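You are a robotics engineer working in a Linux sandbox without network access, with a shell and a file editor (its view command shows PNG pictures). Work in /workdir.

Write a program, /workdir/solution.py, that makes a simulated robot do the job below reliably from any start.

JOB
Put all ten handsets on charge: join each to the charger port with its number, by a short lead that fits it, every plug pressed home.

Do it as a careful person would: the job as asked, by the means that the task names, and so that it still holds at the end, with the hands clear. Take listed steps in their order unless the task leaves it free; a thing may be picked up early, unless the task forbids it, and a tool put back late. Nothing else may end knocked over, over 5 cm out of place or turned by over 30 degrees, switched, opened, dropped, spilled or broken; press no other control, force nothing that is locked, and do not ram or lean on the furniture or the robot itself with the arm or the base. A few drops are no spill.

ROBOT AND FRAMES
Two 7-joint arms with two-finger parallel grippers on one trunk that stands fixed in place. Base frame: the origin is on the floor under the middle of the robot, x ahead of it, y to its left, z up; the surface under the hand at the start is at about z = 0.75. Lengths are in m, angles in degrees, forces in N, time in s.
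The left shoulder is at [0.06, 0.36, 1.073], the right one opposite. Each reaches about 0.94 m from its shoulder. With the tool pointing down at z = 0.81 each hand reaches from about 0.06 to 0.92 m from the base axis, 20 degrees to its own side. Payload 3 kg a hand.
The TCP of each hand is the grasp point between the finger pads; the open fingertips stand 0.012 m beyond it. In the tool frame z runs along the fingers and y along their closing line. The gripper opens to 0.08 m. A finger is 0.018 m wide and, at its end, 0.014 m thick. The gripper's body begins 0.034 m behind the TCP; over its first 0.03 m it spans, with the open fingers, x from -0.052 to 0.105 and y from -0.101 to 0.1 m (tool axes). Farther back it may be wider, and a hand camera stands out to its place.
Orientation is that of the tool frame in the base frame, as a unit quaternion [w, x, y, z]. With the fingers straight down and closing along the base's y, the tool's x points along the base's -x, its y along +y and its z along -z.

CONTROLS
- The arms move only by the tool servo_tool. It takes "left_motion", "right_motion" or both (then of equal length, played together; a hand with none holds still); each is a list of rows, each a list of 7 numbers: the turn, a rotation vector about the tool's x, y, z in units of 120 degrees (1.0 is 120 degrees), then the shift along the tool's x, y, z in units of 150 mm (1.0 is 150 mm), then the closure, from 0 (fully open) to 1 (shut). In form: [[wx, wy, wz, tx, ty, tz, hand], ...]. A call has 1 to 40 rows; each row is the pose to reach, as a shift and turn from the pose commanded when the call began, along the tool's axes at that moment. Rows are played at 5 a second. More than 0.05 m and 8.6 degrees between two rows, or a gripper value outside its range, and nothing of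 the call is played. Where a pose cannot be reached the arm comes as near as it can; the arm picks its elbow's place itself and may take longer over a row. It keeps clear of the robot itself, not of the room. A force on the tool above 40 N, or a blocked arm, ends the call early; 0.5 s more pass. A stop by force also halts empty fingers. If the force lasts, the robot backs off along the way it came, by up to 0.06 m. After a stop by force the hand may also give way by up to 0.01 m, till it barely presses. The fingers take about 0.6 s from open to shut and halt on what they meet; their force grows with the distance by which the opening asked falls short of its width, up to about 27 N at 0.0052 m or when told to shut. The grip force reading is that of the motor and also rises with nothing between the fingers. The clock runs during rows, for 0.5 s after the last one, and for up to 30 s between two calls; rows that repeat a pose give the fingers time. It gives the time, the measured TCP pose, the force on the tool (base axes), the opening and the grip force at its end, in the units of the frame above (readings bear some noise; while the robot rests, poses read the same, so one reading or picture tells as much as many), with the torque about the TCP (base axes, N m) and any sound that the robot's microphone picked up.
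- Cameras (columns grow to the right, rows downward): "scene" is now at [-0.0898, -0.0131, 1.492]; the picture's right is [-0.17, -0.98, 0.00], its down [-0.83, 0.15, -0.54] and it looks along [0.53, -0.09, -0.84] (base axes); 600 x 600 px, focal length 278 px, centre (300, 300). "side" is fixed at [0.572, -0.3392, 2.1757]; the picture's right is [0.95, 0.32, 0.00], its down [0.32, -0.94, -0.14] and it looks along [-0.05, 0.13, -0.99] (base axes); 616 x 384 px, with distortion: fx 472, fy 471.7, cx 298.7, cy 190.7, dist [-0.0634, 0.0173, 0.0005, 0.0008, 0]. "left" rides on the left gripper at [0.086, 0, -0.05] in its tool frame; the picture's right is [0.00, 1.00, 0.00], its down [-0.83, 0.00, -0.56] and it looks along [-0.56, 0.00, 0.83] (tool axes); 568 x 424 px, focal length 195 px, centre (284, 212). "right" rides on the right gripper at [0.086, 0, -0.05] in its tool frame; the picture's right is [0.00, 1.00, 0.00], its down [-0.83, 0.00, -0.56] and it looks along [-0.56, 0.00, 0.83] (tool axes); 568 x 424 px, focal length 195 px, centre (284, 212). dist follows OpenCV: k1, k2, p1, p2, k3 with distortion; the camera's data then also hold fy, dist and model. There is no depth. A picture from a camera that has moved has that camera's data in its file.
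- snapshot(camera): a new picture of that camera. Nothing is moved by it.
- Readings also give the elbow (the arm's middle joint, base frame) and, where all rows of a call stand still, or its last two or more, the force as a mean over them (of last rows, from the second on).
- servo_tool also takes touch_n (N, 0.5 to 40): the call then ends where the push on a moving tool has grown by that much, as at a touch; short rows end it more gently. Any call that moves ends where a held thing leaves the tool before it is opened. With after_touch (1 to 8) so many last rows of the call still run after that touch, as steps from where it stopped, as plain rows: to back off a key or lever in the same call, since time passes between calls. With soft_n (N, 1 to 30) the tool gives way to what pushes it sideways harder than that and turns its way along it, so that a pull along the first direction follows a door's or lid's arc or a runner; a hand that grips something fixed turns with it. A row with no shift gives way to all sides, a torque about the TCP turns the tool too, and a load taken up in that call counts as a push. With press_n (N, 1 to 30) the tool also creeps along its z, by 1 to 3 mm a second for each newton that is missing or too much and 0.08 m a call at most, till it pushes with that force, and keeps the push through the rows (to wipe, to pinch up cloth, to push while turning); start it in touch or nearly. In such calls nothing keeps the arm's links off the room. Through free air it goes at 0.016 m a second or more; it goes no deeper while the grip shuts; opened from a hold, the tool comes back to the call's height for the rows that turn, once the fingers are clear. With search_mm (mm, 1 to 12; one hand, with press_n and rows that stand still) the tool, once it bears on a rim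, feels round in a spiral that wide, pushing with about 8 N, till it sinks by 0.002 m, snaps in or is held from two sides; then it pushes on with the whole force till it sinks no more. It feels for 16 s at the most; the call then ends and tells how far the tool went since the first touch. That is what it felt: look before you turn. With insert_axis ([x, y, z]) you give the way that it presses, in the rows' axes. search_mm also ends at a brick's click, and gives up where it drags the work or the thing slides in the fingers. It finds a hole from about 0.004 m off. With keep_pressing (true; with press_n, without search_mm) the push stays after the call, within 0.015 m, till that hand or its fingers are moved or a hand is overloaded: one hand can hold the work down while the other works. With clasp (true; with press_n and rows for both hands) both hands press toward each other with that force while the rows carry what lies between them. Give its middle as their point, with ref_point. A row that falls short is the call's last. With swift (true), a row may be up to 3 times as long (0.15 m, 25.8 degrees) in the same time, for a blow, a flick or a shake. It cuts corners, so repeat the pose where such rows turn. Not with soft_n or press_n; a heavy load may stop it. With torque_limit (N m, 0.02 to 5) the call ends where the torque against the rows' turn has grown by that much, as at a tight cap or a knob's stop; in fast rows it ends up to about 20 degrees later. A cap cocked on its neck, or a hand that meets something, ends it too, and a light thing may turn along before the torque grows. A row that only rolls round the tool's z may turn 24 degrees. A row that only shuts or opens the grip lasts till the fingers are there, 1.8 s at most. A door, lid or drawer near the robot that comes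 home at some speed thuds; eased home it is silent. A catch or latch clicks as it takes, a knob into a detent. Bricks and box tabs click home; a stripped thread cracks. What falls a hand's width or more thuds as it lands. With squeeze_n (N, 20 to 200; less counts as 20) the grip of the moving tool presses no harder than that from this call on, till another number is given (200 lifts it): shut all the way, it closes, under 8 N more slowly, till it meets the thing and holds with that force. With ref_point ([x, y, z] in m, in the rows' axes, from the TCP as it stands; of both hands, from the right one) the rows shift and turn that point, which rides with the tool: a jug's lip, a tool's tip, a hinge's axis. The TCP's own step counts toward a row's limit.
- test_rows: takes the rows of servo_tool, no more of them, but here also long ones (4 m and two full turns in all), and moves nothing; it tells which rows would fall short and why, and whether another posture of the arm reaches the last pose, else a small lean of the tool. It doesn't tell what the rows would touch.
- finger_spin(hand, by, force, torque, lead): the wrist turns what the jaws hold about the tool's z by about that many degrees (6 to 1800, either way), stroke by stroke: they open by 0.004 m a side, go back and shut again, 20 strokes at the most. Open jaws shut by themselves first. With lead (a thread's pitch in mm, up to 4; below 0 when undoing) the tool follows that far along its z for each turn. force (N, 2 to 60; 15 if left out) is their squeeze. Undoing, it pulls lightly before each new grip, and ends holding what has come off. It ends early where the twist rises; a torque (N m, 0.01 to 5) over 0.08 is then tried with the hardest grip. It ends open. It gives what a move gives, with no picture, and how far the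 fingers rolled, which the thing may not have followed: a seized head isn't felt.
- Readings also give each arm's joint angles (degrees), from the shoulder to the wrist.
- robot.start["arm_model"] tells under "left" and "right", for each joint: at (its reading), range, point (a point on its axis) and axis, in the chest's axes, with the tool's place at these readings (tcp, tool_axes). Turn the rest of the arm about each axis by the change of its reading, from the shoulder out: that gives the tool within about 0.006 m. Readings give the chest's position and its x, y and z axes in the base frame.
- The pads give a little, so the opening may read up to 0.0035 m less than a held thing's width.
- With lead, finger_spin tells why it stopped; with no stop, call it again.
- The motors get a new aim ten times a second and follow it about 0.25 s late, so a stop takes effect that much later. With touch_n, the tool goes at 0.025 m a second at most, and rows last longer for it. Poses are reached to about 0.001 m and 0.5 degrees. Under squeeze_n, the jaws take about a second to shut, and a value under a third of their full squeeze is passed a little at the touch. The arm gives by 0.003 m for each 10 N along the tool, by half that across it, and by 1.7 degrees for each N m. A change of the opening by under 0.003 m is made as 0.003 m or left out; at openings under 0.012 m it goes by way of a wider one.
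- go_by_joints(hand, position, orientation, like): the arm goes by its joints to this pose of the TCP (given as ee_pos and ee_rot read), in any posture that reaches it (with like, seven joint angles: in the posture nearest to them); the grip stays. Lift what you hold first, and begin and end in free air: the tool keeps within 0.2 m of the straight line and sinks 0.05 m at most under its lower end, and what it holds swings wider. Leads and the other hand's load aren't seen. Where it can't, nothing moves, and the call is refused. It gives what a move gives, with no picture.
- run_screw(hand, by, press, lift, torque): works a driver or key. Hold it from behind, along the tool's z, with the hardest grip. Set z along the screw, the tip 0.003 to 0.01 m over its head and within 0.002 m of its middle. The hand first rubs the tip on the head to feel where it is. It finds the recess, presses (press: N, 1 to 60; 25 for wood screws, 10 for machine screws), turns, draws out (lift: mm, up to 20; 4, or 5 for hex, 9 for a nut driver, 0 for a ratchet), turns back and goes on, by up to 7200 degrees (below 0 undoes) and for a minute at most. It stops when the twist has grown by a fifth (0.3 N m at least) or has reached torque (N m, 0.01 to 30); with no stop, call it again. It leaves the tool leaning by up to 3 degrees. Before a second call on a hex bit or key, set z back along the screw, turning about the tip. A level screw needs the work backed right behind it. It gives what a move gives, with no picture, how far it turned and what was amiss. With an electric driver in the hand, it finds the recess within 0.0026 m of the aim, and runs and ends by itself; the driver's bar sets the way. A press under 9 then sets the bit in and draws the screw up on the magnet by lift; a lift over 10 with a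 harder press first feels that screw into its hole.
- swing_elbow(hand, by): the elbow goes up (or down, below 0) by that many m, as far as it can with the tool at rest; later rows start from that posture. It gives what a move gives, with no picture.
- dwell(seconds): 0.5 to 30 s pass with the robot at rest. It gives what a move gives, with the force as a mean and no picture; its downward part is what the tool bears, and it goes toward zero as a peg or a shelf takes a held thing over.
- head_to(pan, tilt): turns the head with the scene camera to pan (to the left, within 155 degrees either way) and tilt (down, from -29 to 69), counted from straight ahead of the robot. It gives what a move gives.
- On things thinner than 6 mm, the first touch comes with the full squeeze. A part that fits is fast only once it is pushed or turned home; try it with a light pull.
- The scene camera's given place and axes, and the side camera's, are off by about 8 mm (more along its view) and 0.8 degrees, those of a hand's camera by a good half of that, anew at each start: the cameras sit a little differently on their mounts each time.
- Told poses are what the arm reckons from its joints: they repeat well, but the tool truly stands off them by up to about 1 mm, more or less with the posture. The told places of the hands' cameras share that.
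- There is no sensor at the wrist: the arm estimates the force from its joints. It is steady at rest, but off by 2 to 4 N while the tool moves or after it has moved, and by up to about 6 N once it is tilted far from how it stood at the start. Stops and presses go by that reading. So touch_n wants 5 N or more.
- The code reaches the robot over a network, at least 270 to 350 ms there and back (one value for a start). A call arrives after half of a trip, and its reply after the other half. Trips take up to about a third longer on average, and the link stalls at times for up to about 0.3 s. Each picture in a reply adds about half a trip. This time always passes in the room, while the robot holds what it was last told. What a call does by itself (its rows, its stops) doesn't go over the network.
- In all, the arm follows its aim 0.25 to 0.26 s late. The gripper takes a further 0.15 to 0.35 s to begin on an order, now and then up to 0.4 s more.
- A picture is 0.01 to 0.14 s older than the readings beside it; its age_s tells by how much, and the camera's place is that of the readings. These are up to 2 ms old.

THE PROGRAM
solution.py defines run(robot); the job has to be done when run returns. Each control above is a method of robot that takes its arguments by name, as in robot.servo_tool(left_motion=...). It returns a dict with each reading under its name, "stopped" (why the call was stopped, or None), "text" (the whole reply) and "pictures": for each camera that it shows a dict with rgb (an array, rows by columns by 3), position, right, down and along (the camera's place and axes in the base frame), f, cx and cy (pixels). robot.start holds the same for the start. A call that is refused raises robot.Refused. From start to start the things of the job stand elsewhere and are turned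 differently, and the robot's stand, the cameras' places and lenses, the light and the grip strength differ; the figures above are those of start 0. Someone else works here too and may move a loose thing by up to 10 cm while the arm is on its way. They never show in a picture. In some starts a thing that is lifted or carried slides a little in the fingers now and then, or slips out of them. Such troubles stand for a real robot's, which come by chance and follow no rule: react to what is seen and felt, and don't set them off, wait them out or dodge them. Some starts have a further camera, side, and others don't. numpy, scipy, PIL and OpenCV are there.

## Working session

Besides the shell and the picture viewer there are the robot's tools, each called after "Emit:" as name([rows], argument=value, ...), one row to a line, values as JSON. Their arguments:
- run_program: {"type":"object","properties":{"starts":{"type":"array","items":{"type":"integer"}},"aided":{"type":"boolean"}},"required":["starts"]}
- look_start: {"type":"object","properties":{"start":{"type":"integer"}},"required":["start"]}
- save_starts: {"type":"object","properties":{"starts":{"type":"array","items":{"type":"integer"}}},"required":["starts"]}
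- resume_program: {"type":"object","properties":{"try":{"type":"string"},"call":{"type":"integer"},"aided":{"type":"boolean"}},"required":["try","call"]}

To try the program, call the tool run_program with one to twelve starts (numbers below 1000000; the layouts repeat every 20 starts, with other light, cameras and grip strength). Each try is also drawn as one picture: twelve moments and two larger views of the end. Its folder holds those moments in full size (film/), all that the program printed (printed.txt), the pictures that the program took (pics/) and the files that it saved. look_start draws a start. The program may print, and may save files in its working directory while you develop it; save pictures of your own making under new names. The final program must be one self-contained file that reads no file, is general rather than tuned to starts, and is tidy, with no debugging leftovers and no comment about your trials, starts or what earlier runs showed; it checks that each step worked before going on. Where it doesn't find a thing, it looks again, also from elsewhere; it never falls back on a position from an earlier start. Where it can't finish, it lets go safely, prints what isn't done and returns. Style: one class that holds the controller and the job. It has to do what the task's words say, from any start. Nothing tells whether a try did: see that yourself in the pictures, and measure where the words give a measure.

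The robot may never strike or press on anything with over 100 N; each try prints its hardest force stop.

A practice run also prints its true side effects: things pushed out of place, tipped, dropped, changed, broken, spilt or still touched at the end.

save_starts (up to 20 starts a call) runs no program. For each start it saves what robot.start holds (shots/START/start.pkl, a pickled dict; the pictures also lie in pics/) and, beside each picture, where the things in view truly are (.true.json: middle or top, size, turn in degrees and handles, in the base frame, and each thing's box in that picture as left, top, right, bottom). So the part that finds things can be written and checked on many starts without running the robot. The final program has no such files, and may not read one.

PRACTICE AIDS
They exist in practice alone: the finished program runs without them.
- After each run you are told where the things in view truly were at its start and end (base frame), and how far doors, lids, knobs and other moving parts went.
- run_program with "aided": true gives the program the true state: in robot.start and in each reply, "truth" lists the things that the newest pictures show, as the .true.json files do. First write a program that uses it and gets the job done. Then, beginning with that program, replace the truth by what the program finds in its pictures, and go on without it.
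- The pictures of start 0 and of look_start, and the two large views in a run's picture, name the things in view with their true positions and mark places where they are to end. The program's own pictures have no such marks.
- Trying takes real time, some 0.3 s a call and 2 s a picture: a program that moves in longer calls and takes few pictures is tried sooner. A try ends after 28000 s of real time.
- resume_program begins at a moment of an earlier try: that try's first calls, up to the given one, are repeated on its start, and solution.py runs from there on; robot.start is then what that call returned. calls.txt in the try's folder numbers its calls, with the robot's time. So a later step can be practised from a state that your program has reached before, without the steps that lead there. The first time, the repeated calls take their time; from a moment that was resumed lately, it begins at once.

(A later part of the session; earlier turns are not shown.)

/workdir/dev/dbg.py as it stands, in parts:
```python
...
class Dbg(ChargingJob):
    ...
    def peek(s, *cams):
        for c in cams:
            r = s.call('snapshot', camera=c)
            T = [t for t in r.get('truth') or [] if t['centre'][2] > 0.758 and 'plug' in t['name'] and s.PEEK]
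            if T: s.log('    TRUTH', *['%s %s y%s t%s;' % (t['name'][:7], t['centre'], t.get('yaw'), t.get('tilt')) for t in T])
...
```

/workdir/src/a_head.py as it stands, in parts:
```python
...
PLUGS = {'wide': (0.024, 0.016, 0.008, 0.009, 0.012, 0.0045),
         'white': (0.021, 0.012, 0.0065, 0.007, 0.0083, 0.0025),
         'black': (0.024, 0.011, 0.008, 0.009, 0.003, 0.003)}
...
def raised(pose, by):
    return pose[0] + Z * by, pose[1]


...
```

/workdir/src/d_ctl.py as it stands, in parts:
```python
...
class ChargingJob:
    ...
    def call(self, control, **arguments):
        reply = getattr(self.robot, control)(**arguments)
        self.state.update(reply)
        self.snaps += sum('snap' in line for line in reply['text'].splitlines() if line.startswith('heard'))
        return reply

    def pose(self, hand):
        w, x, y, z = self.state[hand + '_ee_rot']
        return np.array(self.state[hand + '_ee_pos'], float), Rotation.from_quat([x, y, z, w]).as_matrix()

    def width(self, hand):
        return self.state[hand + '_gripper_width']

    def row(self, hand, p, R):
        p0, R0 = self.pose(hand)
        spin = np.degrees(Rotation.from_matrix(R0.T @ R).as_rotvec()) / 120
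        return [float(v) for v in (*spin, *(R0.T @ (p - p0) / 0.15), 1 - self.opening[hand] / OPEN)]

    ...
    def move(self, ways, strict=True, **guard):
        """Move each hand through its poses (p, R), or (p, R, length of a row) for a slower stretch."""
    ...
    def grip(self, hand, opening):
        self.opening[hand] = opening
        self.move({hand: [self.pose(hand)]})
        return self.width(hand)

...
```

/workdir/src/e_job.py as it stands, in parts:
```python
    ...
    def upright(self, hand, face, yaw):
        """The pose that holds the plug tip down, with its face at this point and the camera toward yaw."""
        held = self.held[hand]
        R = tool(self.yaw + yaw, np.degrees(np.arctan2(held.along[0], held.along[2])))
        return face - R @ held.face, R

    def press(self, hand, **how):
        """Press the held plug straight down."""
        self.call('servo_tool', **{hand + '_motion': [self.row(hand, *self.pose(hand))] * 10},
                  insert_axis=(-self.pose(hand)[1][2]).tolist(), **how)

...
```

```bash
cd /workdir; cat dev/j4.py dev/dbg.py dev/mk.sh dev/ed.py dev/off.py dev/lg.sh
```

```text
STATE = None
def verdict(j):
    """truth of standing plugs seen in the newest pictures"""
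    T = [t for t in j.truth if 'plug' in t['name'] and t['centre'][2] > 0.775]
    out = []
    for t in sorted(T, key=lambda t: (-round(j.local(np.array(t['centre']))[1] / PITCH - .5), t['centre'][2])):
        u, v, z = j.local(np.array(t['centre']))
        out.append('%d%s:%d/%s' % (round(5.5 - v / PITCH), t['name'][0], round(z * 1000), t.get('tilt')))
    return ' '.join(out)
import builtins
def quiet(*a, **k):
    if not (a and str(a[0]).startswith('handset')): builtins.print(*a, **k)
def run(robot):
    j = Dbg(robot)
    globals()['print'] = quiet
    try:
        if STATE:
            import base64, zlib
            vars(j).update(pickle.loads(zlib.decompress(base64.b64decode(STATE))))
        else:
            j.survey()
            j.log(j.origin, j.yaw, j.mount, [(s.colour, j.local(s.socket)) for s in j.slots])
        fails = 0
        for slot in j.order():
            if slot.ends_in == 2: continue
            j.connect(slot)
            j.peek('right'); j.log('< VERDICT', verdict(j))
            fails += slot.ends_in < 2
            if fails > 0: break
        for hand in HANDS: j.park(hand)
        j.peek('scene'); j.log('< VERDICT', verdict(j))
        j.log('END')
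        print([s.ends_in for s in j.slots], round(j.state['t']))
    except Exception:
        traceback.print_exc(limit=-2)
        j.peek('left', 'right', 'scene')


import pickle, time, functools, traceback
def brief(a):
    if isinstance(a, Thing):
        if hasattr(a, 'score'): return '<%s %s%s %.2f (%.4f,%.4f) %d c%d>' % (a.colour[0], a.kind, ' edge' * a.on_edge, a.score, *a.face[:2], a.yaw, len(a.cable))
        if hasattr(a, 'number'): return '<slot %d>' % a.number
        if hasattr(a, 'along'): return '<held %s face %s w %.4f>' % (a.kind, np.round(a.face, 4), a.width)
        return '<>'
    if isinstance(a, (list, tuple)): return '[' + ' '.join(map(brief, a)) + ']'
    if isinstance(a, np.ndarray):
        if a.shape == (3, 3): return 'R(yaw %d z %s)' % (np.degrees(np.arctan2(a[1, 0], a[0, 0])), np.round(a[:, 2], 2))
        return str(np.round(a, 4))
    if isinstance(a, float): return '%.3f' % a
    return '' if callable(a) else str(a)
class Dbg(ChargingJob):
    TRACED = 'survey scan look_closely pick fetch take_lead choose_plug hand_over press_home plug_in_wide find_free_end plug_in_small recover lay_anew seat_wide set_down inspect'.split()
    def __init__(s, robot):
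        s.logf = open('log.txt', 'w'); s.n = 0; s.t0 = time.time(); s.stack = []; s.truth = []
        super().__init__(robot)
        for name in s.TRACED:
            if hasattr(s, name): setattr(s, name, s.traced(name, getattr(s, name)))
    def traced(s, name, f):
        def g(*a, **k):
            if name in ('plug_in_wide', 'plug_in_small'): s.save()
            s.log('>' * (len(s.stack) + 1), name, brief(a)); s.stack.append(name)
            try: r = f(*a, **k)
            except Setback as e:
                if not hasattr(e, 'seen'): e.seen = 1; s.log('!!! SETBACK in', name, e)
                raise
            finally: s.stack.pop()
            if r is not None or name in ('pick', 'hand_over'): s.log('<' * (len(s.stack) + 1), name, brief(r), brief(list(s.held.values())))
            return r
        return g
    def save(s):
        light = lambda p: Thing(**{**vars(p), 'plan': None})
        d = {k: getattr(s, k) for k in ('opening', 'held', 'mount', 'origin', 'yaw', 'slots')}
        d['loose'] = {z: [light(p) for p in P] for z, P in s.loose.items()}; d['arms'] = s.arms
        pickle.dump(d, open('s%04d.pkl' % s.n, 'wb'))
    def log(s, *a):
        with np.printoptions(precision=4, suppress=True, linewidth=200):
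            print(*a, file=s.logf, flush=True)
    def call(s, control, **kw):
        r = super().call(control, **kw); s.n += 1
        hs = [h for h in HANDS if h + '_motion' in kw or kw.get('hand') == h]
        txt = r.get('text', '')
        extra = [l.replace('tool went since the first touch','') for l in txt.split('\n') if 'heard' in l or 'first touch' in l or 'search' in l or 'short' in l[:60] or 'reach' in l[:80]]
        s.log('#%d t=%.1f r=%d %s' % (s.n, s.state['t'], time.time() - s.t0, control[:5]),
              *['%s=%s' % (k[:5], len(v) if 'motion' in k else v) for k, v in kw.items() if k not in ('position', 'orientation', 'like', 'insert_axis')],
              *['| p=%s w=%.4f F=%s q=%s' % (s.state[h + '_ee_pos'], s.width(h), s.state[h + '_force'], np.round(s.state[h + '_joint angles']).astype(int).tolist()) for h in hs],
              'STOP ' + r['stopped'].replace('stopped in row','').replace('; the commanded pose is now the measured one','').replace('it sank and bears again, or is held from two sides','sank') if r.get('stopped') else '', *extra)
        if r.get('truth'): s.truth = r['truth']
        return r
    PEEK = False
    def move(s, ways, **k):
        super().move(ways, **k)
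        if s.PEEK and any(0.001 < s.width(h) < 0.02 for h in HANDS) and not all(len(w) == 1 and np.allclose(w[0][0], s.pose(h)[0], atol=0.002) and s.opening[h] == 0 and not s.held[h] for h, w in ways.items()) and s.stack[-1] in s.PEEK:
            s.peek('scene', *[h for h in HANDS if s.pose(h)[0][2] < 1.2])
    def press_home(s, hand, hole, yaw):
        s.peek(hand); return super().press_home(hand, hole, yaw)
    def peek(s, *cams):
        for c in cams:
            r = s.call('snapshot', camera=c)
            T = [t for t in r.get('truth') or [] if t['centre'][2] > 0.758 and 'plug' in t['name'] and s.PEEK]
            if T: s.log('    TRUTH', *['%s %s y%s t%s;' % (t['name'][:7], t['centre'], t.get('yaw'), t.get('tilt')) for t in T])
    def look(s, hand):
        v = super().look(hand)
        pickle.dump(dict(vars(v), rgb=None, clear=int(v.clear[:, 100].sum()), tag=s.stack[-1] if s.stack else '', mount=s.mount[hand], origin=s.origin, yaw=s.yaw, truth=s.truth), open('v%04d.pkl' % s.n, 'wb'))
        return v
#!/bin/bash
# usage: dev/mk.sh dev/experiment.py [runs/X/sNNNN.pkl]  -> solution.py
cd /workdir; cat src/[a-y]_*.py dev/dbg.py $1 > solution.py
if [ -n "$2" ]; then python3 - "$2" <<'P'
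import sys,base64,zlib
s=open('solution.py').read()
open('solution.py','w').write(s.replace('STATE = None','STATE = %r'%base64.b64encode(zlib.compress(open(sys.argv[1],'rb').read())).decode()))
P
fi
python3 -m py_compile solution.py
def sub(f,a,b):
    f='/workdir/src/'+{'a':'a_head','b':'b_vision','c':'c_kin','d':'d_ctl','e':'e_job','z':'z_run'}[f]+'.py'
    s=open(f).read(); assert s.count(a)==1,(s.count(a),f,a); open(f,'w').write(s.replace(a,b))
def put(f,name,new):
    """replace the def called name (method or function) by new text"""
    import re
    f='/workdir/src/'+{'a':'a_head','b':'b_vision','c':'c_kin','d':'d_ctl','e':'e_job','z':'z_run'}[f]+'.py'
    s=open(f).read(); m=re.search(r'^( *)def %s\('%name,s,re.M); assert m,name
    ind=m.group(1); n=re.search(r'^ {0,%d}\S'%len(ind),s[m.end():].split('\n',1)[1],re.M)
    start=m.start(); base=m.end()+s[m.end():].index('\n')+1
    end=base+n.start() if n else len(s)
    gap=('\n' if ind else '\n\n') if n else ''
    open(f,'w').write(s[:start]+(new.strip('\n')+'\n'+gap if new.strip() else '')+s[end:])
import pickle,glob,json,time,sys,os,copy,traceback
exec(''.join(open(f).read() for f in sorted(glob.glob('/workdir/src/[a-y]_*.py')))+open('/workdir/dev/dbg.py').read())
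np.set_printoptions(precision=4,suppress=True,linewidth=170)
def rundir(d):
    d=str(d); g=glob.glob(f'/workdir/runs/{d}') or sorted(glob.glob(f'/workdir/runs/{d.zfill(3)}_*')); return g[0]
def draw(plan,plugs,z=1.0):
    im=plan.rgb.copy(); im[~plan.seen]//=2; im=cv2.resize(im,None,fx=z,fy=z,interpolation=cv2.INTER_CUBIC)
    for p in plugs:
        L,w,t,tip=PLUGS[p.kind][:4]; h=(t if p.on_edge else w)/2+0.002
        o=np.array([[0,h],[tip+0.002,0],[0,-h],[-L,-h],[-L,h]])
        q=((placed(np.array([[*p.face[:2],p.yaw]]),o)[0]-plan.low)/plan.step+0.5)[:,::-1]*z-0.5
        col=(255,0,0) if p.kind=='wide' else (0,0,255)
        cv2.polylines(im,[np.round(q*8).astype(np.int32)],True,col,1,cv2.LINE_AA,3)
        for c in p.cable: cv2.circle(im,tuple(int(v) for v in (c[:2]-plan.low)[::-1]/plan.step*z),1,(0,200,0),-1)
        cv2.putText(im,'%d%s'%(p.score*100,'e' if p.on_edge else ''),tuple(int(v) for v in q[3]+[6,0]),0,0.4,col,1)
    return im
def pics(d):
    """call number -> picture file"""
    d=rundir(d); G=sorted(glob.glob(d+'/pics/*.png'),key=lambda g:int(os.path.basename(g).split('_')[0]))
    N=[int(l.split()[0][1:]) for l in open(d+'/log.txt') if l.startswith('#') and ' snaps ' in l]
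    return dict(zip(N,G[len(G)-len(N):]))
def views(d,tag=None,hand=None,n=None):
    out=[]; P=pics(d); d=rundir(d)
    for f in sorted(glob.glob(d+'/v*.pkl')):
        k=int(f[-8:-4])
        if n is not None and k not in np.atleast_1d(n): continue
        v=Thing(**pickle.load(open(f,'rb'))); v.n=k; v.run=d
        if (tag and v.tag not in tag.split()) or (hand and v.hand!=hand): continue
        v.file=P[k]; v.rgb=cv2.imread(v.file)[...,::-1].copy(); c=np.zeros(v.rgb.shape[:2],np.uint8); c[2:v.clear+2,2:-2]=1; v.clear=c
        out.append(v)
    return out
def job(v=None,start=0):
    j=ChargingJob(Thing(start=pickle.load(open(f'/workdir/shots/{start}/start.pkl','rb'))))
    if v is not None: j.origin,j.yaw=v.origin,v.yaw
    return j
def tile(ims,cols,out='/workdir/tmp/m.png',z=1):
    h=max(i.shape[0] for i in ims);w=max(i.shape[1] for i in ims); W=np.zeros((h*-(-len(ims)//cols),w*cols,3),np.uint8)
    for k,i in enumerate(ims): W[k//cols*h:k//cols*h+i.shape[0],k%cols*w:k%cols*w+i.shape[1]]=i
    cv2.imwrite(out,cv2.resize(W[...,::-1],None,fx=z,fy=z,interpolation=cv2.INTER_AREA if z<1 else cv2.INTER_CUBIC))
def show(d,ns,cols=3,z=1,out='/workdir/tmp/m.png'):
    P=pics(d); ims=[]
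    for n in (ns if not isinstance(ns,tuple) else [k for k in P if ns[0]<=k<=ns[1]]):
        im=cv2.imread(P[n])[...,::-1].copy()
        if im.shape[0]==600: im=cv2.resize(im[130:400,110:472],(568,424),interpolation=cv2.INTER_CUBIC)
        cv2.putText(im,'%d %s'%(n,P[n].split('_')[-1][:-4]),(4,16),0,0.55,(255,255,0),2); ims.append(im)
    tile(ims,cols,out,z)
#!/bin/bash
# short log: dev/lg.sh rundir  (events only)
python3 - "$@" <<'P'
import sys,re
n=0;w=int(sys.argv[2]) if len(sys.argv)>2 else 130;out=[]
for l in open(f'/workdir/runs/{sys.argv[1]}/log.txt'):
    l=l0=l.rstrip()
    if l.startswith('#'):
        n=int(l.split()[0][1:])
        if 'press=' in l:
            m=re.search(r'p=\[[^,]*, [^,]*, ([^\]]*)\]',l); out[-1]+=' [z%s %s]'%(m.group(1),'snap' if 'snap' in l else 'NO')
        elif 'STOP' in l or 'heard' in l: out.append('   #%d %s'%(n,re.sub(r' q=\[[^\]]*\]','',l.split('|',1)[-1])[:w]))
        continue
    l=re.sub(r'(\d\.\d\d\d)\d',r'\1',l.replace(' [None None]','').replace(' 1.090]','').replace(' 0.900]',''))
    if re.match(r'>+ (plug_in_wide|fetch|pick|lay_anew|set_down|restage|drag)|!',l):
        l=re.sub(r'^>+ ','',l).replace('plug_in_','').replace('SETBACK in ','')
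        out.append('%d %s'%(n,l[:w]))
    elif re.match(r'<+ (pick|hand_over)',l): out[-1]+=' w'+re.findall(r' w ([\d.]+)',l0)[0][3:]
print('\n'.join(out))
P
```

View /workdir/start0/pics/000_scene.png

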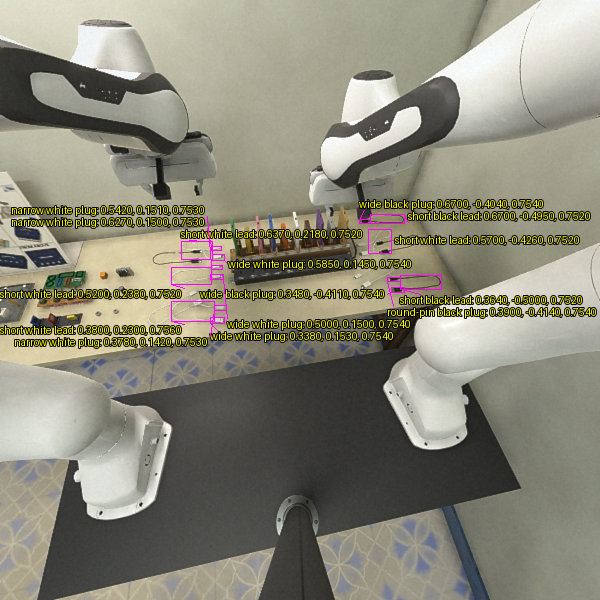

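```bash
cd /workdir; ls runs/022_start4 | head -30; for s in 1 2 4 13; do echo == $s; dev/lg.sh 022_start$s 90; done
```

```text
calls.txt
film
film.png
log.txt
pics
printed.txt
s0026.pkl
s0078.pkl
s0104.pkl
s0148.pkl
s0173.pkl
s0217.pkl
s0242.pkl
s0289.pkl
s0314.pkl
s0375.pkl
s0429.pkl
s0461.pkl
s0509.pkl
s0564.pkl
s0652.pkl
solution.py
v0002.pkl
v0003.pkl
v0005.pkl
v0009.pkl
v0011.pkl
v0013.pkl
v0015.pkl
v0020.pkl
== 1
26 wide [<slot 9>]
35 fetch [<b wide 0.78 (0.293,-0.316) 76 c45>]
56 pick [right <b wide 0.75 (0.303,-0.056) 249 c24> w154 w074 [z0.8015 snap]
81 pick [left <b black 0.89 (0.309,-0.153) 105 c27> w074 w070 [z0.9002 snap]
104 wide [<slot 10>]
111 fetch [<w wide 0.79 (0.284,-0.391) 57 c10>]
129 pick [right <w wide 0.79 (0.308,-0.057) 283 c45> w154 w074 [z0.8063 NO] [z0.801 snap]
   #157  p=[0.3596, -0.316, 1.0606] w=0.0262 F=[0.3, -0.2, 0.6]  heard: thud, thud
162 lay_anew [<slot 10> -0.115]
   #167  p=[0.3476, -0.2432, 1.1119] w=0.0074 F=[0.0, 1.6, -1.1]  heard: pop [z0.8056 NO] [z0.8052 NO] [z0.8062 NO] [z0.8057 NO]
178 !!! press_home the plug has slipped
179 set_down [left <slot 10>]
   #182  p=[0.3111, -0.1142, 0.7945] w=0.0067 F=[-0.4, 1.6, 0.8] STOP  5 (left hand): the force on
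182 !!! set_down stopped in row 5 (left hand): the force on the tool changed by as much as was
186 wide [<slot 10>]
196 pick [right <w wide 0.90 (0.479,-0.484) 91 c45> w150
   #203  p=[0.326, -0.1906, 1.0743] w=0.0150 F=[0.6, 0.2, -3.4] STOP  31 (right hand): the arm was
203 !!! wide stopped in row 31 (right hand): the arm was blocked; the commanded pose is now th
204 set_down [right <slot 10>]
211 wide [<slot 10>]
215 pick [right <w wide 0.78 (0.317,-0.113) 243 c18> w154
   #224  p=[0.3523, -0.0049, 1.0852] w=0.0317 F=[0.9, 0.7, 2.7]  heard: thud w074 [z0.8081 snap]
240 pick [left <w white 0.90 (0.298,-0.174) 98 c44> w109 w112 [z0.9273 snap]
263 wide [<slot 7>]
270 fetch [<b wide 0.74 (0.629,-0.414) 89 c45>]
290 fetch [<b wide 0.86 (0.605,0.028) 246 c45>]
311 fetch [<b wide 0.69 (0.487,-0.445) 50 c45>]
334 pick [right <b wide 0.72 (0.307,0.027) 267 c45> w154 w074 [z0.8046 snap]
360 pick [left <b black edge 0.83 (0.333,-0.134) 111 c40> w070 w070 [z0.8986 snap]
382 wide [<slot 8>]
385 fetch [<w wide 0.77 (0.394,-0.068) 310 c23>]
397 fetch [<w wide 0.82 (0.386,-0.080) 45 c45>]
416 pick [right <w wide 0.80 (0.306,-0.011) 269 c23> w154 w074 [z0.804 snap]
442 pick [left <w white 0.91 (0.311,-0.125) 72 c45> w112 w112 [z0.917 NO] [z0.9165 NO] [z0.9263 NO] [z0.9141 NO] [z0.9271 NO] [z0.9266 NO]
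471 !!! press_home the plug did not go home
472 set_down [right <slot 8>]
489 lay_anew [<slot 8> -0.115]
   #494  p=[0.3487, -0.1682, 1.1121] w=0.0070 F=[-0.1, 1.2, 0.9]  heard: pop [z0.8068 snap]
510 lay_anew [<slot 8> -0.065]
   #515  p=[0.3476, -0.1706, 1.1127] w=0.0070 F=[-0.7, 0.7, 1.3]  heard: pop [z0.8109 NO] [z0.8129 NO] [z0.8114 NO]
527 !!! press_home the plug did not go home
528 set_down [left <slot 8>]
535 wide [<slot 8>]
539 pick [right <w wide 0.80 (0.319,-0.116) 12 c4> w154 w074 [z0.802 NO] [z0.8016 NO] [z0.8078 NO] [z0.8075 NO] [z0.8076 NO] [z0.8068 NO]
570 !!! press_home the plug did not go home
571 set_down [left <slot 8>]
578 wide [<slot 8>]
582 fetch [<w wide 0.74 (0.299,-0.115) 356 c4>]
601 fetch [<w white 0.75 (0.307,-0.031) 306 c5>]
620 pick [right <w wide 0.77 (0.311,-0.080) 308 c4>
626 !!! pick the plug does not lie squarely in the fingers
631 wide [<slot 8>]
635 pick [right <w wide 0.74 (0.310,-0.079) 311 c4>
638 !!! look_closely the plug is not where it was seen
643 wide [<slot 8>]
647 fetch [<w white edge 0.70 (0.286,-0.040) 189 c27>]
652 !!! look_closely the plug is not where it was seen
== 2
26 wide [<slot 9>]
35 fetch [<b wide 0.80 (0.315,-0.404) 87 c45>]
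55 pick [right <b wide 0.92 (0.348,-0.054) 246 c24> w148 w072 [z0.7991 snap]
80 pick [left <b black 0.86 (0.362,-0.098) 90 c43> w099 w099 [z0.8962 snap]
102 wide [<slot 10>]
105 pick [right <w wide 0.87 (0.332,0.060) 281 c45> w152 w072 [z0.8005 snap]
130 pick [left <w white 0.82 (0.381,-0.121) 87 c44> w110 w110 [z0.9294 NO] [z0.9257 snap]
154 wide [<slot 7>]
160 fetch [<b wide 0.89 (0.509,-0.400) 86 c45>]
171 fetch [<b wide 0.85 (0.459,-0.366) 52 c45>]
186 pick [right <b wide 0.89 (0.350,-0.133) 233 c21> w148 w072 [z0.8037 snap]
211 lay_anew [<slot 7> -0.115]
   #216  p=[0.3959, -0.0796, 1.1133] w=0.0068 F=[-0.9, -1.6, 0.0]  heard: pop [z0.8052 snap]
226 lay_anew [<slot 7> -0.065]
   #231  p=[0.3983, -0.0822, 1.1141] w=0.0068 F=[0.8, -2.2, 0.4]  heard: pop [z0.8062 snap]
241 !!! small the free end does not come to lie within reach
250 lay_anew [<slot 7> -0.115]
   #255  p=[0.3975, -0.0805, 1.1138] w=0.0068 F=[1.3, -2.9, -1.5]  heard: pop [z0.8096 NO] [z0.8072 snap]
266 lay_anew [<slot 7> -0.065]
   #271  p=[0.3975, -0.081, 1.1138] w=0.0068 F=[0.1, -3.2, -1.3]  heard: pop [z0.8085 snap]
281 !!! small the free end does not come to lie within reach
290 lay_anew [<slot 7> -0.115]
   #295  p=[0.3954, -0.0796, 1.1134] w=0.0068 F=[0.7, -3.4, -1.5]  heard: pop [z0.811 snap]
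305 lay_anew [<slot 7> -0.065]
   #310  p=[0.398, -0.0803, 1.1139] w=0.0065 F=[1.6, -3.9, -0.6]  heard: pop [z0.8107 snap]
320 pick [left <b black edge 0.81 (0.368,-0.034) 118 c27> w068 w068 [z0.8971 snap]
342 wide [<slot 8>]
345 fetch [<w wide 0.89 (0.415,-0.075) 317 c45>]
364 pick [right <w wide 0.86 (0.358,-0.090) 294 c18> w152 w072 [z0.8022 snap]
390 pick [left <w white 0.82 (0.370,-0.100) 98 c40> w118 w122 [z0.9259 snap]
413 wide [<slot 5>]
422 fetch [<b wide 0.88 (0.677,-0.372) 71 c45>]
445 fetch [<b wide 0.87 (0.656,0.064) 284 c45>]
462 fetch [<b wide 0.77 (0.547,0.124) 317 c45>]
482 pick [right <b wide 0.85 (0.424,0.107) 304 c45> w152 w072 [z0.8003 snap]
507 pick [left <b black 0.85 (0.387,0.087) 90 c42> w118 w122 [z0.8978 snap]
529 wide [<slot 6>]
532 fetch [<w wide 0.86 (0.382,-0.324) 81 c45>]
554 pick [right <w wide 0.92 (0.360,-0.009) 291 c17> w160 w072 [z0.8054 snap]
580 pick [left <w white edge 0.84 (0.386,-0.052) 116 c33> w057 w057 [z0.9265 snap]
602 wide [<slot 2>]
614 fetch [<b black 0.84 (0.617,-0.428) 32 c17>]
631 fetch [<b black 0.88 (0.357,0.022) 285 c24>]
650 fetch [<b black 0.89 (0.355,0.022) 276 c45>]
669 fetch [<b black 0.81 (0.354,0.024) 318 c13>]
688 fetch [<b black 0.86 (0.356,0.027) 264 c43>]
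707 fetch [<b black 0.78 (0.351,0.024) 328 c12>]
726 fetch [<b black 0.78 (0.351,0.022) 317 c15>]
732 !!! look_closely the plug is not where it was seen
737 wide [<slot 2>]
741 fetch [<b black 0.76 (0.352,0.022) 319 c16>]
747 !!! look_closely the plug is not where it was seen
752 wide [<slot 2>]
759 fetch [<b black edge 0.68 (0.393,0.250) 28 c19>]
782 pick [right <b wide 0.86 (0.353,0.106) 256 c30> w148 w072 [z0.8015 snap]
808 pick [left <b black edge 0.77 (0.319,0.054) 186 c41> w072 w068 [z0.9025 NO] [z0.9014 NO] [z0.905 NO] [z0.9043 NO] [z0.9047 NO] [z0.9046 NO]
837 !!! press_home the plug did not go home
838 set_down [right <slot 2>]
855 lay_anew [<slot 2> -0.115]
   #860  p=[0.3966, 0.1102, 1.1135] w=0.0072 F=[0.4, -1.2, -2.3]  heard: pop [z0.8035 snap]
876 lay_anew [<slot 2> -0.065]
   #881  p=[0.3965, 0.1095, 1.1143] w=0.0068 F=[1.3, -2.8, -1.6]  heard: pop [z0.8063 snap]
897 !!! small the free end does not come to lie within reach
912 lay_anew [<slot 2> -0.115]
   #917  p=[0.395, 0.1094, 1.1142] w=0.0068 F=[1.7, -2.5, -2.2]  heard: pop [z0.8079 snap]
933 lay_anew [<slot 2> -0.065]
   #938  p=[0.395, 0.1091, 1.1142] w=0.0068 F=[1.2, -2.0, -2.6]  heard: pop [z0.814 NO] [z0.8154 NO] [z0.8138 NO]
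950 !!! press_home the plug did not go home
951 set_down [left <slot 2>]
   #954  p=[0.3619, -0.0629, 0.7886] w=0.0068 F=[2.2, -2.9, 0.2] STOP  5 (left hand): the force on
954 !!! set_down stopped in row 5 (left hand): the force on the tool changed by as much as was
958 wide [<slot 2>]
962 pick [right <b wide 0.90 (0.339,-0.093) 54 c4> w148 w068 [z0.8037 snap]
994 lay_anew [<slot 2> -0.115]
   #999  p=[0.3964, 0.1096, 1.1142] w=0.0068 F=[2.0, -3.3, -1.9]  heard: pop [z0.805 snap]
1015 lay_anew [<slot 2> -0.065]
   #1020  p=[0.3966, 0.1105, 1.1135] w=0.0068 F=[1.4, -2.8, -2.4]  heard: pop [z0.807 snap]
1036 !!! small the free end does not come to lie within reach
== 4
26 wide [<slot 9>]
35 fetch [<b wide 0.92 (0.284,-0.319) 107 c45>]
55 pick [right <b wide 0.89 (0.305,-0.054) 260 c26> w151 w073 [z0.8005 snap]
81 pick [left <b black edge 0.78 (0.320,-0.205) 110 c30> w071 w071 [z0.8972 snap]
104 wide [<slot 10>]
111 fetch [<w wide 0.86 (0.431,-0.395) 98 c45>]
125 pick [right <w wide 0.92 (0.309,-0.055) 272 c26> w151 w073 [z0.8038 snap]
151 pick [left <w white edge 0.78 (0.318,-0.242) 107 c30> w060 w060 [z0.9291 snap]
173 wide [<slot 7>]
177 fetch [<b wide 0.82 (0.361,-0.238) 45 c14>]
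195 pick [right <b wide 0.90 (0.302,-0.052) 237 c24> w151 w071 [z0.8042 snap]
220 pick [left <b black 0.78 (0.309,-0.080) 91 c43> w100 w100 [z0.8969 snap]
242 wide [<slot 8>]
251 fetch [<w wide 0.93 (0.527,-0.443) 114 c45>]
266 pick [right <w wide 0.89 (0.302,-0.050) 241 c45> w151 w073 [z0.8023 snap]
292 pick [left <w white edge 0.79 (0.326,-0.177) 109 c31> w060 w060 [z0.9261 snap]
314 wide [<slot 5>]
321 fetch [<b wide 0.85 (0.592,-0.414) 41 c45>]
335 pick [right <b wide 0.89 (0.313,-0.058) 282 c45> w151 w073 [z0.8044 NO] [z0.8035 NO] [z0.8104 NO] [z0.8096 NO] [z0.8088 NO] [z0.8086 NO]
367 !!! press_home the plug did not go home
368 set_down [left <slot 5>]
375 wide [<slot 5>]
391 fetch [<b wide 0.84 (0.547,0.112) 280 c45>]
   #392  p=[0.5452, 0.1238, 1.0595] w=0.0323 F=[-0.5, 0.2, -1.1]  heard: thud
407 pick [right <b wide 0.91 (0.308,-0.053) 276 c45> w151 w073 [z0.8003 snap]
432 pick [left <b black 0.81 (0.334,0.020) 92 c42> w121 w122 [z0.9057 NO] [z0.905 NO]
453 !!! press_home the plug has slipped
454 set_down [right <slot 5>]
472 pick [left <b black edge 0.70 (0.308,0.014) 48 c42> w073 w071 [z0.8952 NO] [z0.8868 NO] [z0.8872 NO] [z0.8861 NO] [z0.8862 NO] [z0.886 NO]
501 !!! press_home the plug did not go home
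502 set_down [right <slot 5>]
   #508  p=[0.308, 0.0154, 1.0601] w=0.0262 F=[0.0, 1.9, -1.8]  heard: thud
519 lay_anew [<slot 5> -0.115]
   #524  p=[0.3467, -0.0537, 1.1121] w=0.0077 F=[0.5, 0.7, -0.4]  heard: pop [z0.8067 snap]
542 lay_anew [<slot 5> -0.065]
   #547  p=[0.3469, -0.0559, 1.1139] w=0.0070 F=[0.0, -0.3, -0.8]  heard: pop [z0.8165 NO] [z0.8206 NO]
556 !!! press_home the plug has slipped
557 set_down [left <slot 5>]
   #560  p=[0.3132, -0.1145, 0.798] w=0.0036 F=[0.7, -1.3, 0.0] STOP  4 (left hand): the force on 
560 !!! set_down stopped in row 4 (left hand): the force on the tool changed by as much as was
564 wide [<slot 5>]
568 fetch [<b black 0.87 (0.350,0.009) 270 c5>]
587 fetch [<b black 0.83 (0.314,-0.050) 185 c4>]
605 fetch [<b black 0.86 (0.299,-0.050) 198 c4>]
623 fetch [<b black edge 0.87 (0.302,-0.053) 212 c4>]
641 fetch [<b black edge 0.81 (0.298,-0.052) 224 c4>]
647 !!! look_closely the plug is not where it was seen
652 wide [<slot 5>]
656 fetch [<b black edge 0.82 (0.298,-0.052) 224 c4>]
674 fetch [<b wide edge 0.88 (0.311,-0.035) 191 c4>]
692 pick [right <b wide 0.68 (0.319,0.114) 351 c3>
695 !!! pick the plug cannot be reached as it lies
== 13
27 wide [<slot 9>]
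36 fetch [<b wide 0.82 (0.386,-0.457) 120 c45>]
51 fetch [<b wide 0.75 (0.385,-0.288) 119 c24>]
71 pick [right <b wide 0.86 (0.404,-0.136) 254 c26> w153 w071 [z0.8029 snap]
96 pick [left <b black edge 0.81 (0.433,-0.264) 105 c32> w071 w071 [z0.8949 snap]
118 wide [<slot 10>]
124 fetch [<w wide 0.76 (0.348,-0.334) 99 c45>]
147 pick [right <w wide 0.83 (0.391,-0.032) 297 c16> w150 w071
164 !!! seat_wide the left hand fell short of its aim
165 set_down [left <slot 10>]
172 wide [<slot 10>]
176 pick [right <w wide 0.87 (0.398,-0.138) 253 c45>
179 !!! pick the plug cannot be reached as it lies
184 wide [<slot 10>]
188 pick [right <w wide 0.88 (0.398,-0.138) 252 c45>
191 !!! pick the plug cannot be reached as it lies
196 wide [<slot 10>]
200 pick [right <w wide 0.87 (0.398,-0.138) 253 c45>
203 !!! pick the plug cannot be reached as it lies
208 wide [<slot 10>]
215 pick [right <w wide 0.87 (0.398,-0.138) 252 c45>
218 !!! pick the plug cannot be reached as it lies
223 wide [<slot 10>]
230 fetch [<w wide 0.86 (0.665,-0.463) 82 c45>]
256 pick [right <w wide 0.88 (0.399,0.072) 236 c45> w153 w071
274 !!! seat_wide the left hand fell short of its aim
275 set_down [left <slot 10>]
```

```bash
cd /workdir; sed -n '/^#7[0-9] /p' runs/022_start4/log.txt | cut -c1-330; grep -n "^#9[4-9] \|^#10[0-3] " runs/022_start4/log.txt | cut -c1-330; cat > dev/e8.py <<'E'

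STATE = None
def tilted(pose, point, rotvec):
    p, R = pose
    T = Rotation.from_rotvec(np.radians(rotvec)).as_matrix()
    return point + T @ (p - point), T @ R
def rock(j, hand, hole, press, rows):
    """rows: (lean about tool y, about level x, twist, shift x, shift y)"""
    p, R = j.pose(hand); held = j.held[hand]
    face = p + R @ held.face
    ey = R[:, 1]; ex = np.cross(ey, -Z)
    way = []
    for a, b, c, dx, dy in rows:
        q, S = tilted((p, R), face, a * ey + b * ex + c * Z)
        way.append(j.row(hand, q + ex * dx + ey * dy, S))
    j.call('servo_tool', **{hand + '_motion': way}, insert_axis=(-R[2]).tolist(), press_n=press)
def wave(*amp, n=16):
    return [np.array(amp) * np.sin(2 * np.pi * (i + 1) / n) for i in range(n)]
def attempt(j, hand, hole, yaw, name):
    tip, snaps = PLUGS[j.held[hand].kind][3], j.snaps
    seated = j.upright(hand, hole, yaw)
    z = lambda: '%.1f' % ((j.pose(hand)[0][2] - seated[0][2]) * 1000)
    j.move({hand: [(*raised(seated, tip + 0.004), 0.006)]})
    out = []
    stages = [('search', lambda: j.press(hand, press_n=16, search_mm=5)),
              ('rock', lambda: rock(j, hand, hole, 22, [np.zeros(5)] * 2 + wave(7, 0, 0, 0, 0))),
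              ('shift', lambda: rock(j, hand, hole, 22, wave(0, 0, 0, 0.006, 0))),
              ('soft', lambda: j.press(hand, press_n=24, soft_n=5)),
              ('side', lambda: rock(j, hand, hole, 24, wave(0, 3, 0, 0, 0, n=10) + wave(0, 0, 6, 0, 0, n=10))),
              ('both', lambda: rock(j, hand, hole, 28, wave(7, 0, 0, 0.004, 0) + wave(7, 0, 0, -0.004, 0)))]
    for tag, f in stages:
        f(); out.append(tag + ' ' + z())
        if j.snaps > snaps: break
    print(name, 'OK' if j.snaps > snaps else 'FAIL', ', '.join(out), 'w%.4f' % j.width(hand))
    return j.snaps > snaps
def held_at(lean, dx=0, dz=0):
    a = np.radians(lean); along = np.array([np.sin(a), 0, np.cos(a)]); across = np.array([np.cos(a), 0, -np.sin(a)])
    return Thing(kind='wide', along=along, face=np.array([0, 0, 0.0113]) + along * (0.012 + dz) + across * dx, width=0.0073)
def run(robot):
    j = Dbg(robot)
    import base64, zlib
    vars(j).update(pickle.loads(zlib.decompress(base64.b64decode(STATE))))
    j.opening['left'] = 0; j.held['left'] = held_at(20); slot = j.slots[8]
    try:
        attempt(j, 'left', slot.port, 180, 'first')
        for true, model, dx in ((20, 20, 0), (28, 20, 0), (20, 28, 0), (34, 20, 0), (20, 34, 0), (40, 20, 0), (20, 40, 0), (30, 20, 0.003), (30, 20, -0.003), (20, 30, 0.003), (20, 30, -0.003), (20, 20, 0.006), (20, 20, -0.006)):
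            j.grip('left', 0.02)
            j.held['left'] = held_at(true)
            j.move({'left': [(*j.upright('left', slot.port, 180), 0.004)]})
            j.grip('left', 0)
            j.move({'left': [(*raised(j.pose('left'), 0.022), 0.004)]})
            j.held['left'] = held_at(model, dx)
            if not attempt(j, 'left', slot.port, 180, str((true, model, dx))):
                j.peek('left', 'scene')
                j.move({'left': [(*raised(j.pose('left'), 0.03), 0.004)]})
                j.peek('left')
                j.held['left'] = held_at(true)
                if not attempt(j, 'left', slot.port, 180, 'again'): break
    except Exception:
        traceback.print_exc(limit=-2)
E
dev/mk.sh dev/e8.py runs/022_start4/s0026.pkl
```

```text
#70 t=155.9 r=171 servo left_=23 | p=[0.3391, -0.1056, 1.0569] w=0.0073 F=[-0.6, 1.3, 1.1] q=[18, -7, 42, 131, -6, 42, 37] 
#71 t=157.5 r=173 servo left_=4 | p=[0.3377, -0.1267, 1.0521] w=0.0073 F=[-0.2, 1.3, 1.0] q=[16, -1, 48, 125, -23, 49, 78] 
#72 t=159.5 r=176 go_by hand=left | p=[0.3379, -0.1265, 1.052] w=0.0073 F=[-0.6, 0.7, 0.9] q=[16, -1, 48, 125, -23, 49, 78] 
#73 t=163.3 r=180 servo left_=15 | p=[0.4281, -0.2869, 0.8219] w=0.0073 F=[0.7, 0.5, 1.1] q=[40, 55, 31, 81, -57, 52, 95] 
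#74 t=163.3 r=181 snaps camer=left 
#75 t=165.0 r=183 servo left_=2 | p=[0.4291, -0.287, 0.814] w=0.0073 F=[-0.7, 1.5, 1.4] q=[40, 56, 31, 81, -58, 51, 95] 
#76 t=170.3 r=193 servo left_=10 press=16 searc=5 | p=[0.4292, -0.2859, 0.8005] w=0.0073 F=[0.9, 0.4, 2.2] q=[41, 57, 29, 81, -58, 50, 96] STOP  10 (left hand): sank the left : [-0.0003, 0.0003, -0.0078] heard: snap
#77 t=172.1 r=195 servo left_=1 | p=[0.4292, -0.2859, 0.8005] w=0.0264 F=[1.2, 1.1, 2.2] q=[41, 57, 29, 81, -58, 50, 96] 
#78 t=174.7 r=199 servo left_=9 | p=[0.3819, -0.2852, 0.9323] w=0.0264 F=[0.8, 0.1, 1.2] q=[39, 41, 35, 89, -50, 57, 95] 
#79 t=177.3 r=201 servo left_=9 | p=[0.3739, -0.1874, 1.0604] w=0.0264 F=[-2.1, -0.8, -2.1] q=[13, 32, 54, 90, -8, 79, 66] 
127:#94 t=206.9 r=235 servo left_=1 | p=[0.3686, -0.2104, 0.9434] w=0.0321 F=[0.7, 0.4, 0.6] q=[75, 23, -17, 131, -18, -19, 21] 
128:#95 t=209.7 r=239 servo left_=6 | p=[0.3374, -0.1593, 1.049] w=0.0321 F=[1.3, -0.3, 0.5] q=[146, 4, -77, 140, 36, -7, -28] 
129:#96 t=210.7 r=241 servo left_=1 | p=[0.338, -0.1593, 1.0598] w=0.0321 F=[0.9, 0.3, -1.0] q=[160, 6, -90, 138, 49, -3, -38] 
130:#97 t=216.4 r=249 go_by hand=left | p=[0.3597, 0.4, 1.4002] w=0.0321 F=[-0.6, 1.2, 0.0] q=[-4, -34, -2, 101, -1, 113, -56] 
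132:#98 t=220.8 r=258 servo right=18 | p=[0.5084, -0.2868, 0.9589] w=0.0071 F=[-3.4, -0.2, -0.5] q=[-16, -7, 26, 144, 4, 42, 6] 
134:#99 t=220.8 r=260 snaps camer=right 
135:#100 t=223.7 r=266 servo right=8 | p=[0.5075, -0.2866, 0.9118] w=0.0071 F=[-0.9, -0.4, 0.8] q=[-16, 0, 26, 146, 0, 35, 9] 
136:#101 t=227.9 r=275 servo right=10 press=16 searc=5 | p=[0.508, -0.2864, 0.8972] w=0.0071 F=[-1.2, 0.1, -0.4] q=[-16, 2, 25, 146, -2, 32, 11] STOP  10 (right hand): sank the right : [-0.0001, 0.0, -0.0066] heard: snap
137:#102 t=229.3 r=277 servo right=1 | p=[0.508, -0.2864, 0.8972] w=0.0262 F=[-1.0, 0.1, -1.4] q=[-16, 2, 25, 146, -2, 32, 11] 
138:#103 t=232.1 r=280 servo right=10 | p=[0.5226, -0.2865, 1.0366] w=0.0262 F=[0.1, 1.4, 0.2] q=[-15, -12, 23, 137, 6, 54, 5] 
```

Emit:
resume_program(try="022_start4", call=73, aided=true)

```text
start 4: the program ran to its end; ended at 390 s after 63 calls; force stops 1, the hardest at 40 N; side effects: cs lead1 a is still touched; cs lead1 is still touched; picture: runs/023_start4/film.png
truly, at the start (base frame, m): short white lead middle [0.648, 0.159, 0.752]; wide white plug middle [0.627, 0.072, 0.754], turned -90.0 degrees; narrow white plug middle [0.669, 0.072, 0.753], turned 93.0 degrees; short black lead middle [0.333, -0.407, 0.752]; wide black plug middle [0.287, -0.329, 0.754], turned 107.0 degrees; round-pin black plug middle [0.327, -0.317, 0.754], turned -75.0 degrees; short white lead middle [0.469, 0.213, 0.752]; wide white plug middle [0.458, 0.124, 0.754], turned -84.0 degrees; narrow white plug middle [0.5, 0.129, 0.753], turned 99.0 degrees; short white lead middle [0.27, 0.164, 0.752]; wide white plug middle [0.289, 0.077, 0.754], turned -64.0 degrees; narrow white plug middle [0.327, 0.095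, 0.753], turned 119.0 degrees; short black lead middle [0.626, -0.52, 0.753]; wide black plug middle [0.615, -0.429, 0.754], turned 84.0 degrees; round-pin black plug middle [0.657, -0.436, 0.754], turned -16.0 degrees; short white lead middle [0.59, -0.52, 0.753]
truly, at the end (base frame, m): short white lead middle [0.648, 0.159, 0.752]; wide white plug middle [0.627, 0.072, 0.754], turned -90.0 degrees; narrow white plug middle [0.669, 0.072, 0.753], turned 93.0 degrees; short black lead middle [0.364, -0.3, 0.777]; wide black plug middle [0.425, -0.286, 0.796], turned 90.0 degrees; round-pin black plug middle [0.316, -0.213, 0.757], turned 33.0 degrees; short white lead middle [0.469, 0.213, 0.752]; wide white plug middle [0.458, 0.124, 0.754], turned -84.0 degrees; narrow white plug middle [0.5, 0.129, 0.753], turned 99.0 degrees; short white lead middle [0.27, 0.164, 0.752]; wide white plug middle [0.289, 0.077, 0.754], turned -64.0 degrees; narrow white plug middle [0.327, 0.095, 0.753], turned 115.0 degrees; short black lead middle [0.626, -0.52, 0.753]; wide black plug middle [0.615, -0.429, 0.754], turned 84.0 degrees; round-pin black plug middle [0.657, -0.436, 0.754], turned -16.0 degrees; short white lead middle [0.59, -0.52, 0.753]
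first OK search -1.2 w0.0073
(20, 20, 0) OK search 1.9, rock -1.5 w0.0073
(28, 20, 0) OK search -3.5, rock -8.8 w0.0075
(20, 28, 0) OK search -5.2, rock -7.8 w0.0075
(34, 20, 0) OK search -3.8, rock -8.6 w0.0077
(20, 34, 0) OK search 2.5, rock 0.0, shift -0.3, soft -0.5, side -1.7, both -4.1 w0.0073
(40, 20, 0) FAIL search -0.8, rock -2.6, shift -2.8, soft -2.9, side -3.8, both -9.1 w0.0075
again FAIL search -6.2, rock -6.6, shift -6.6, soft -6.6, side -6.6, both -6.6 w0.0075
```

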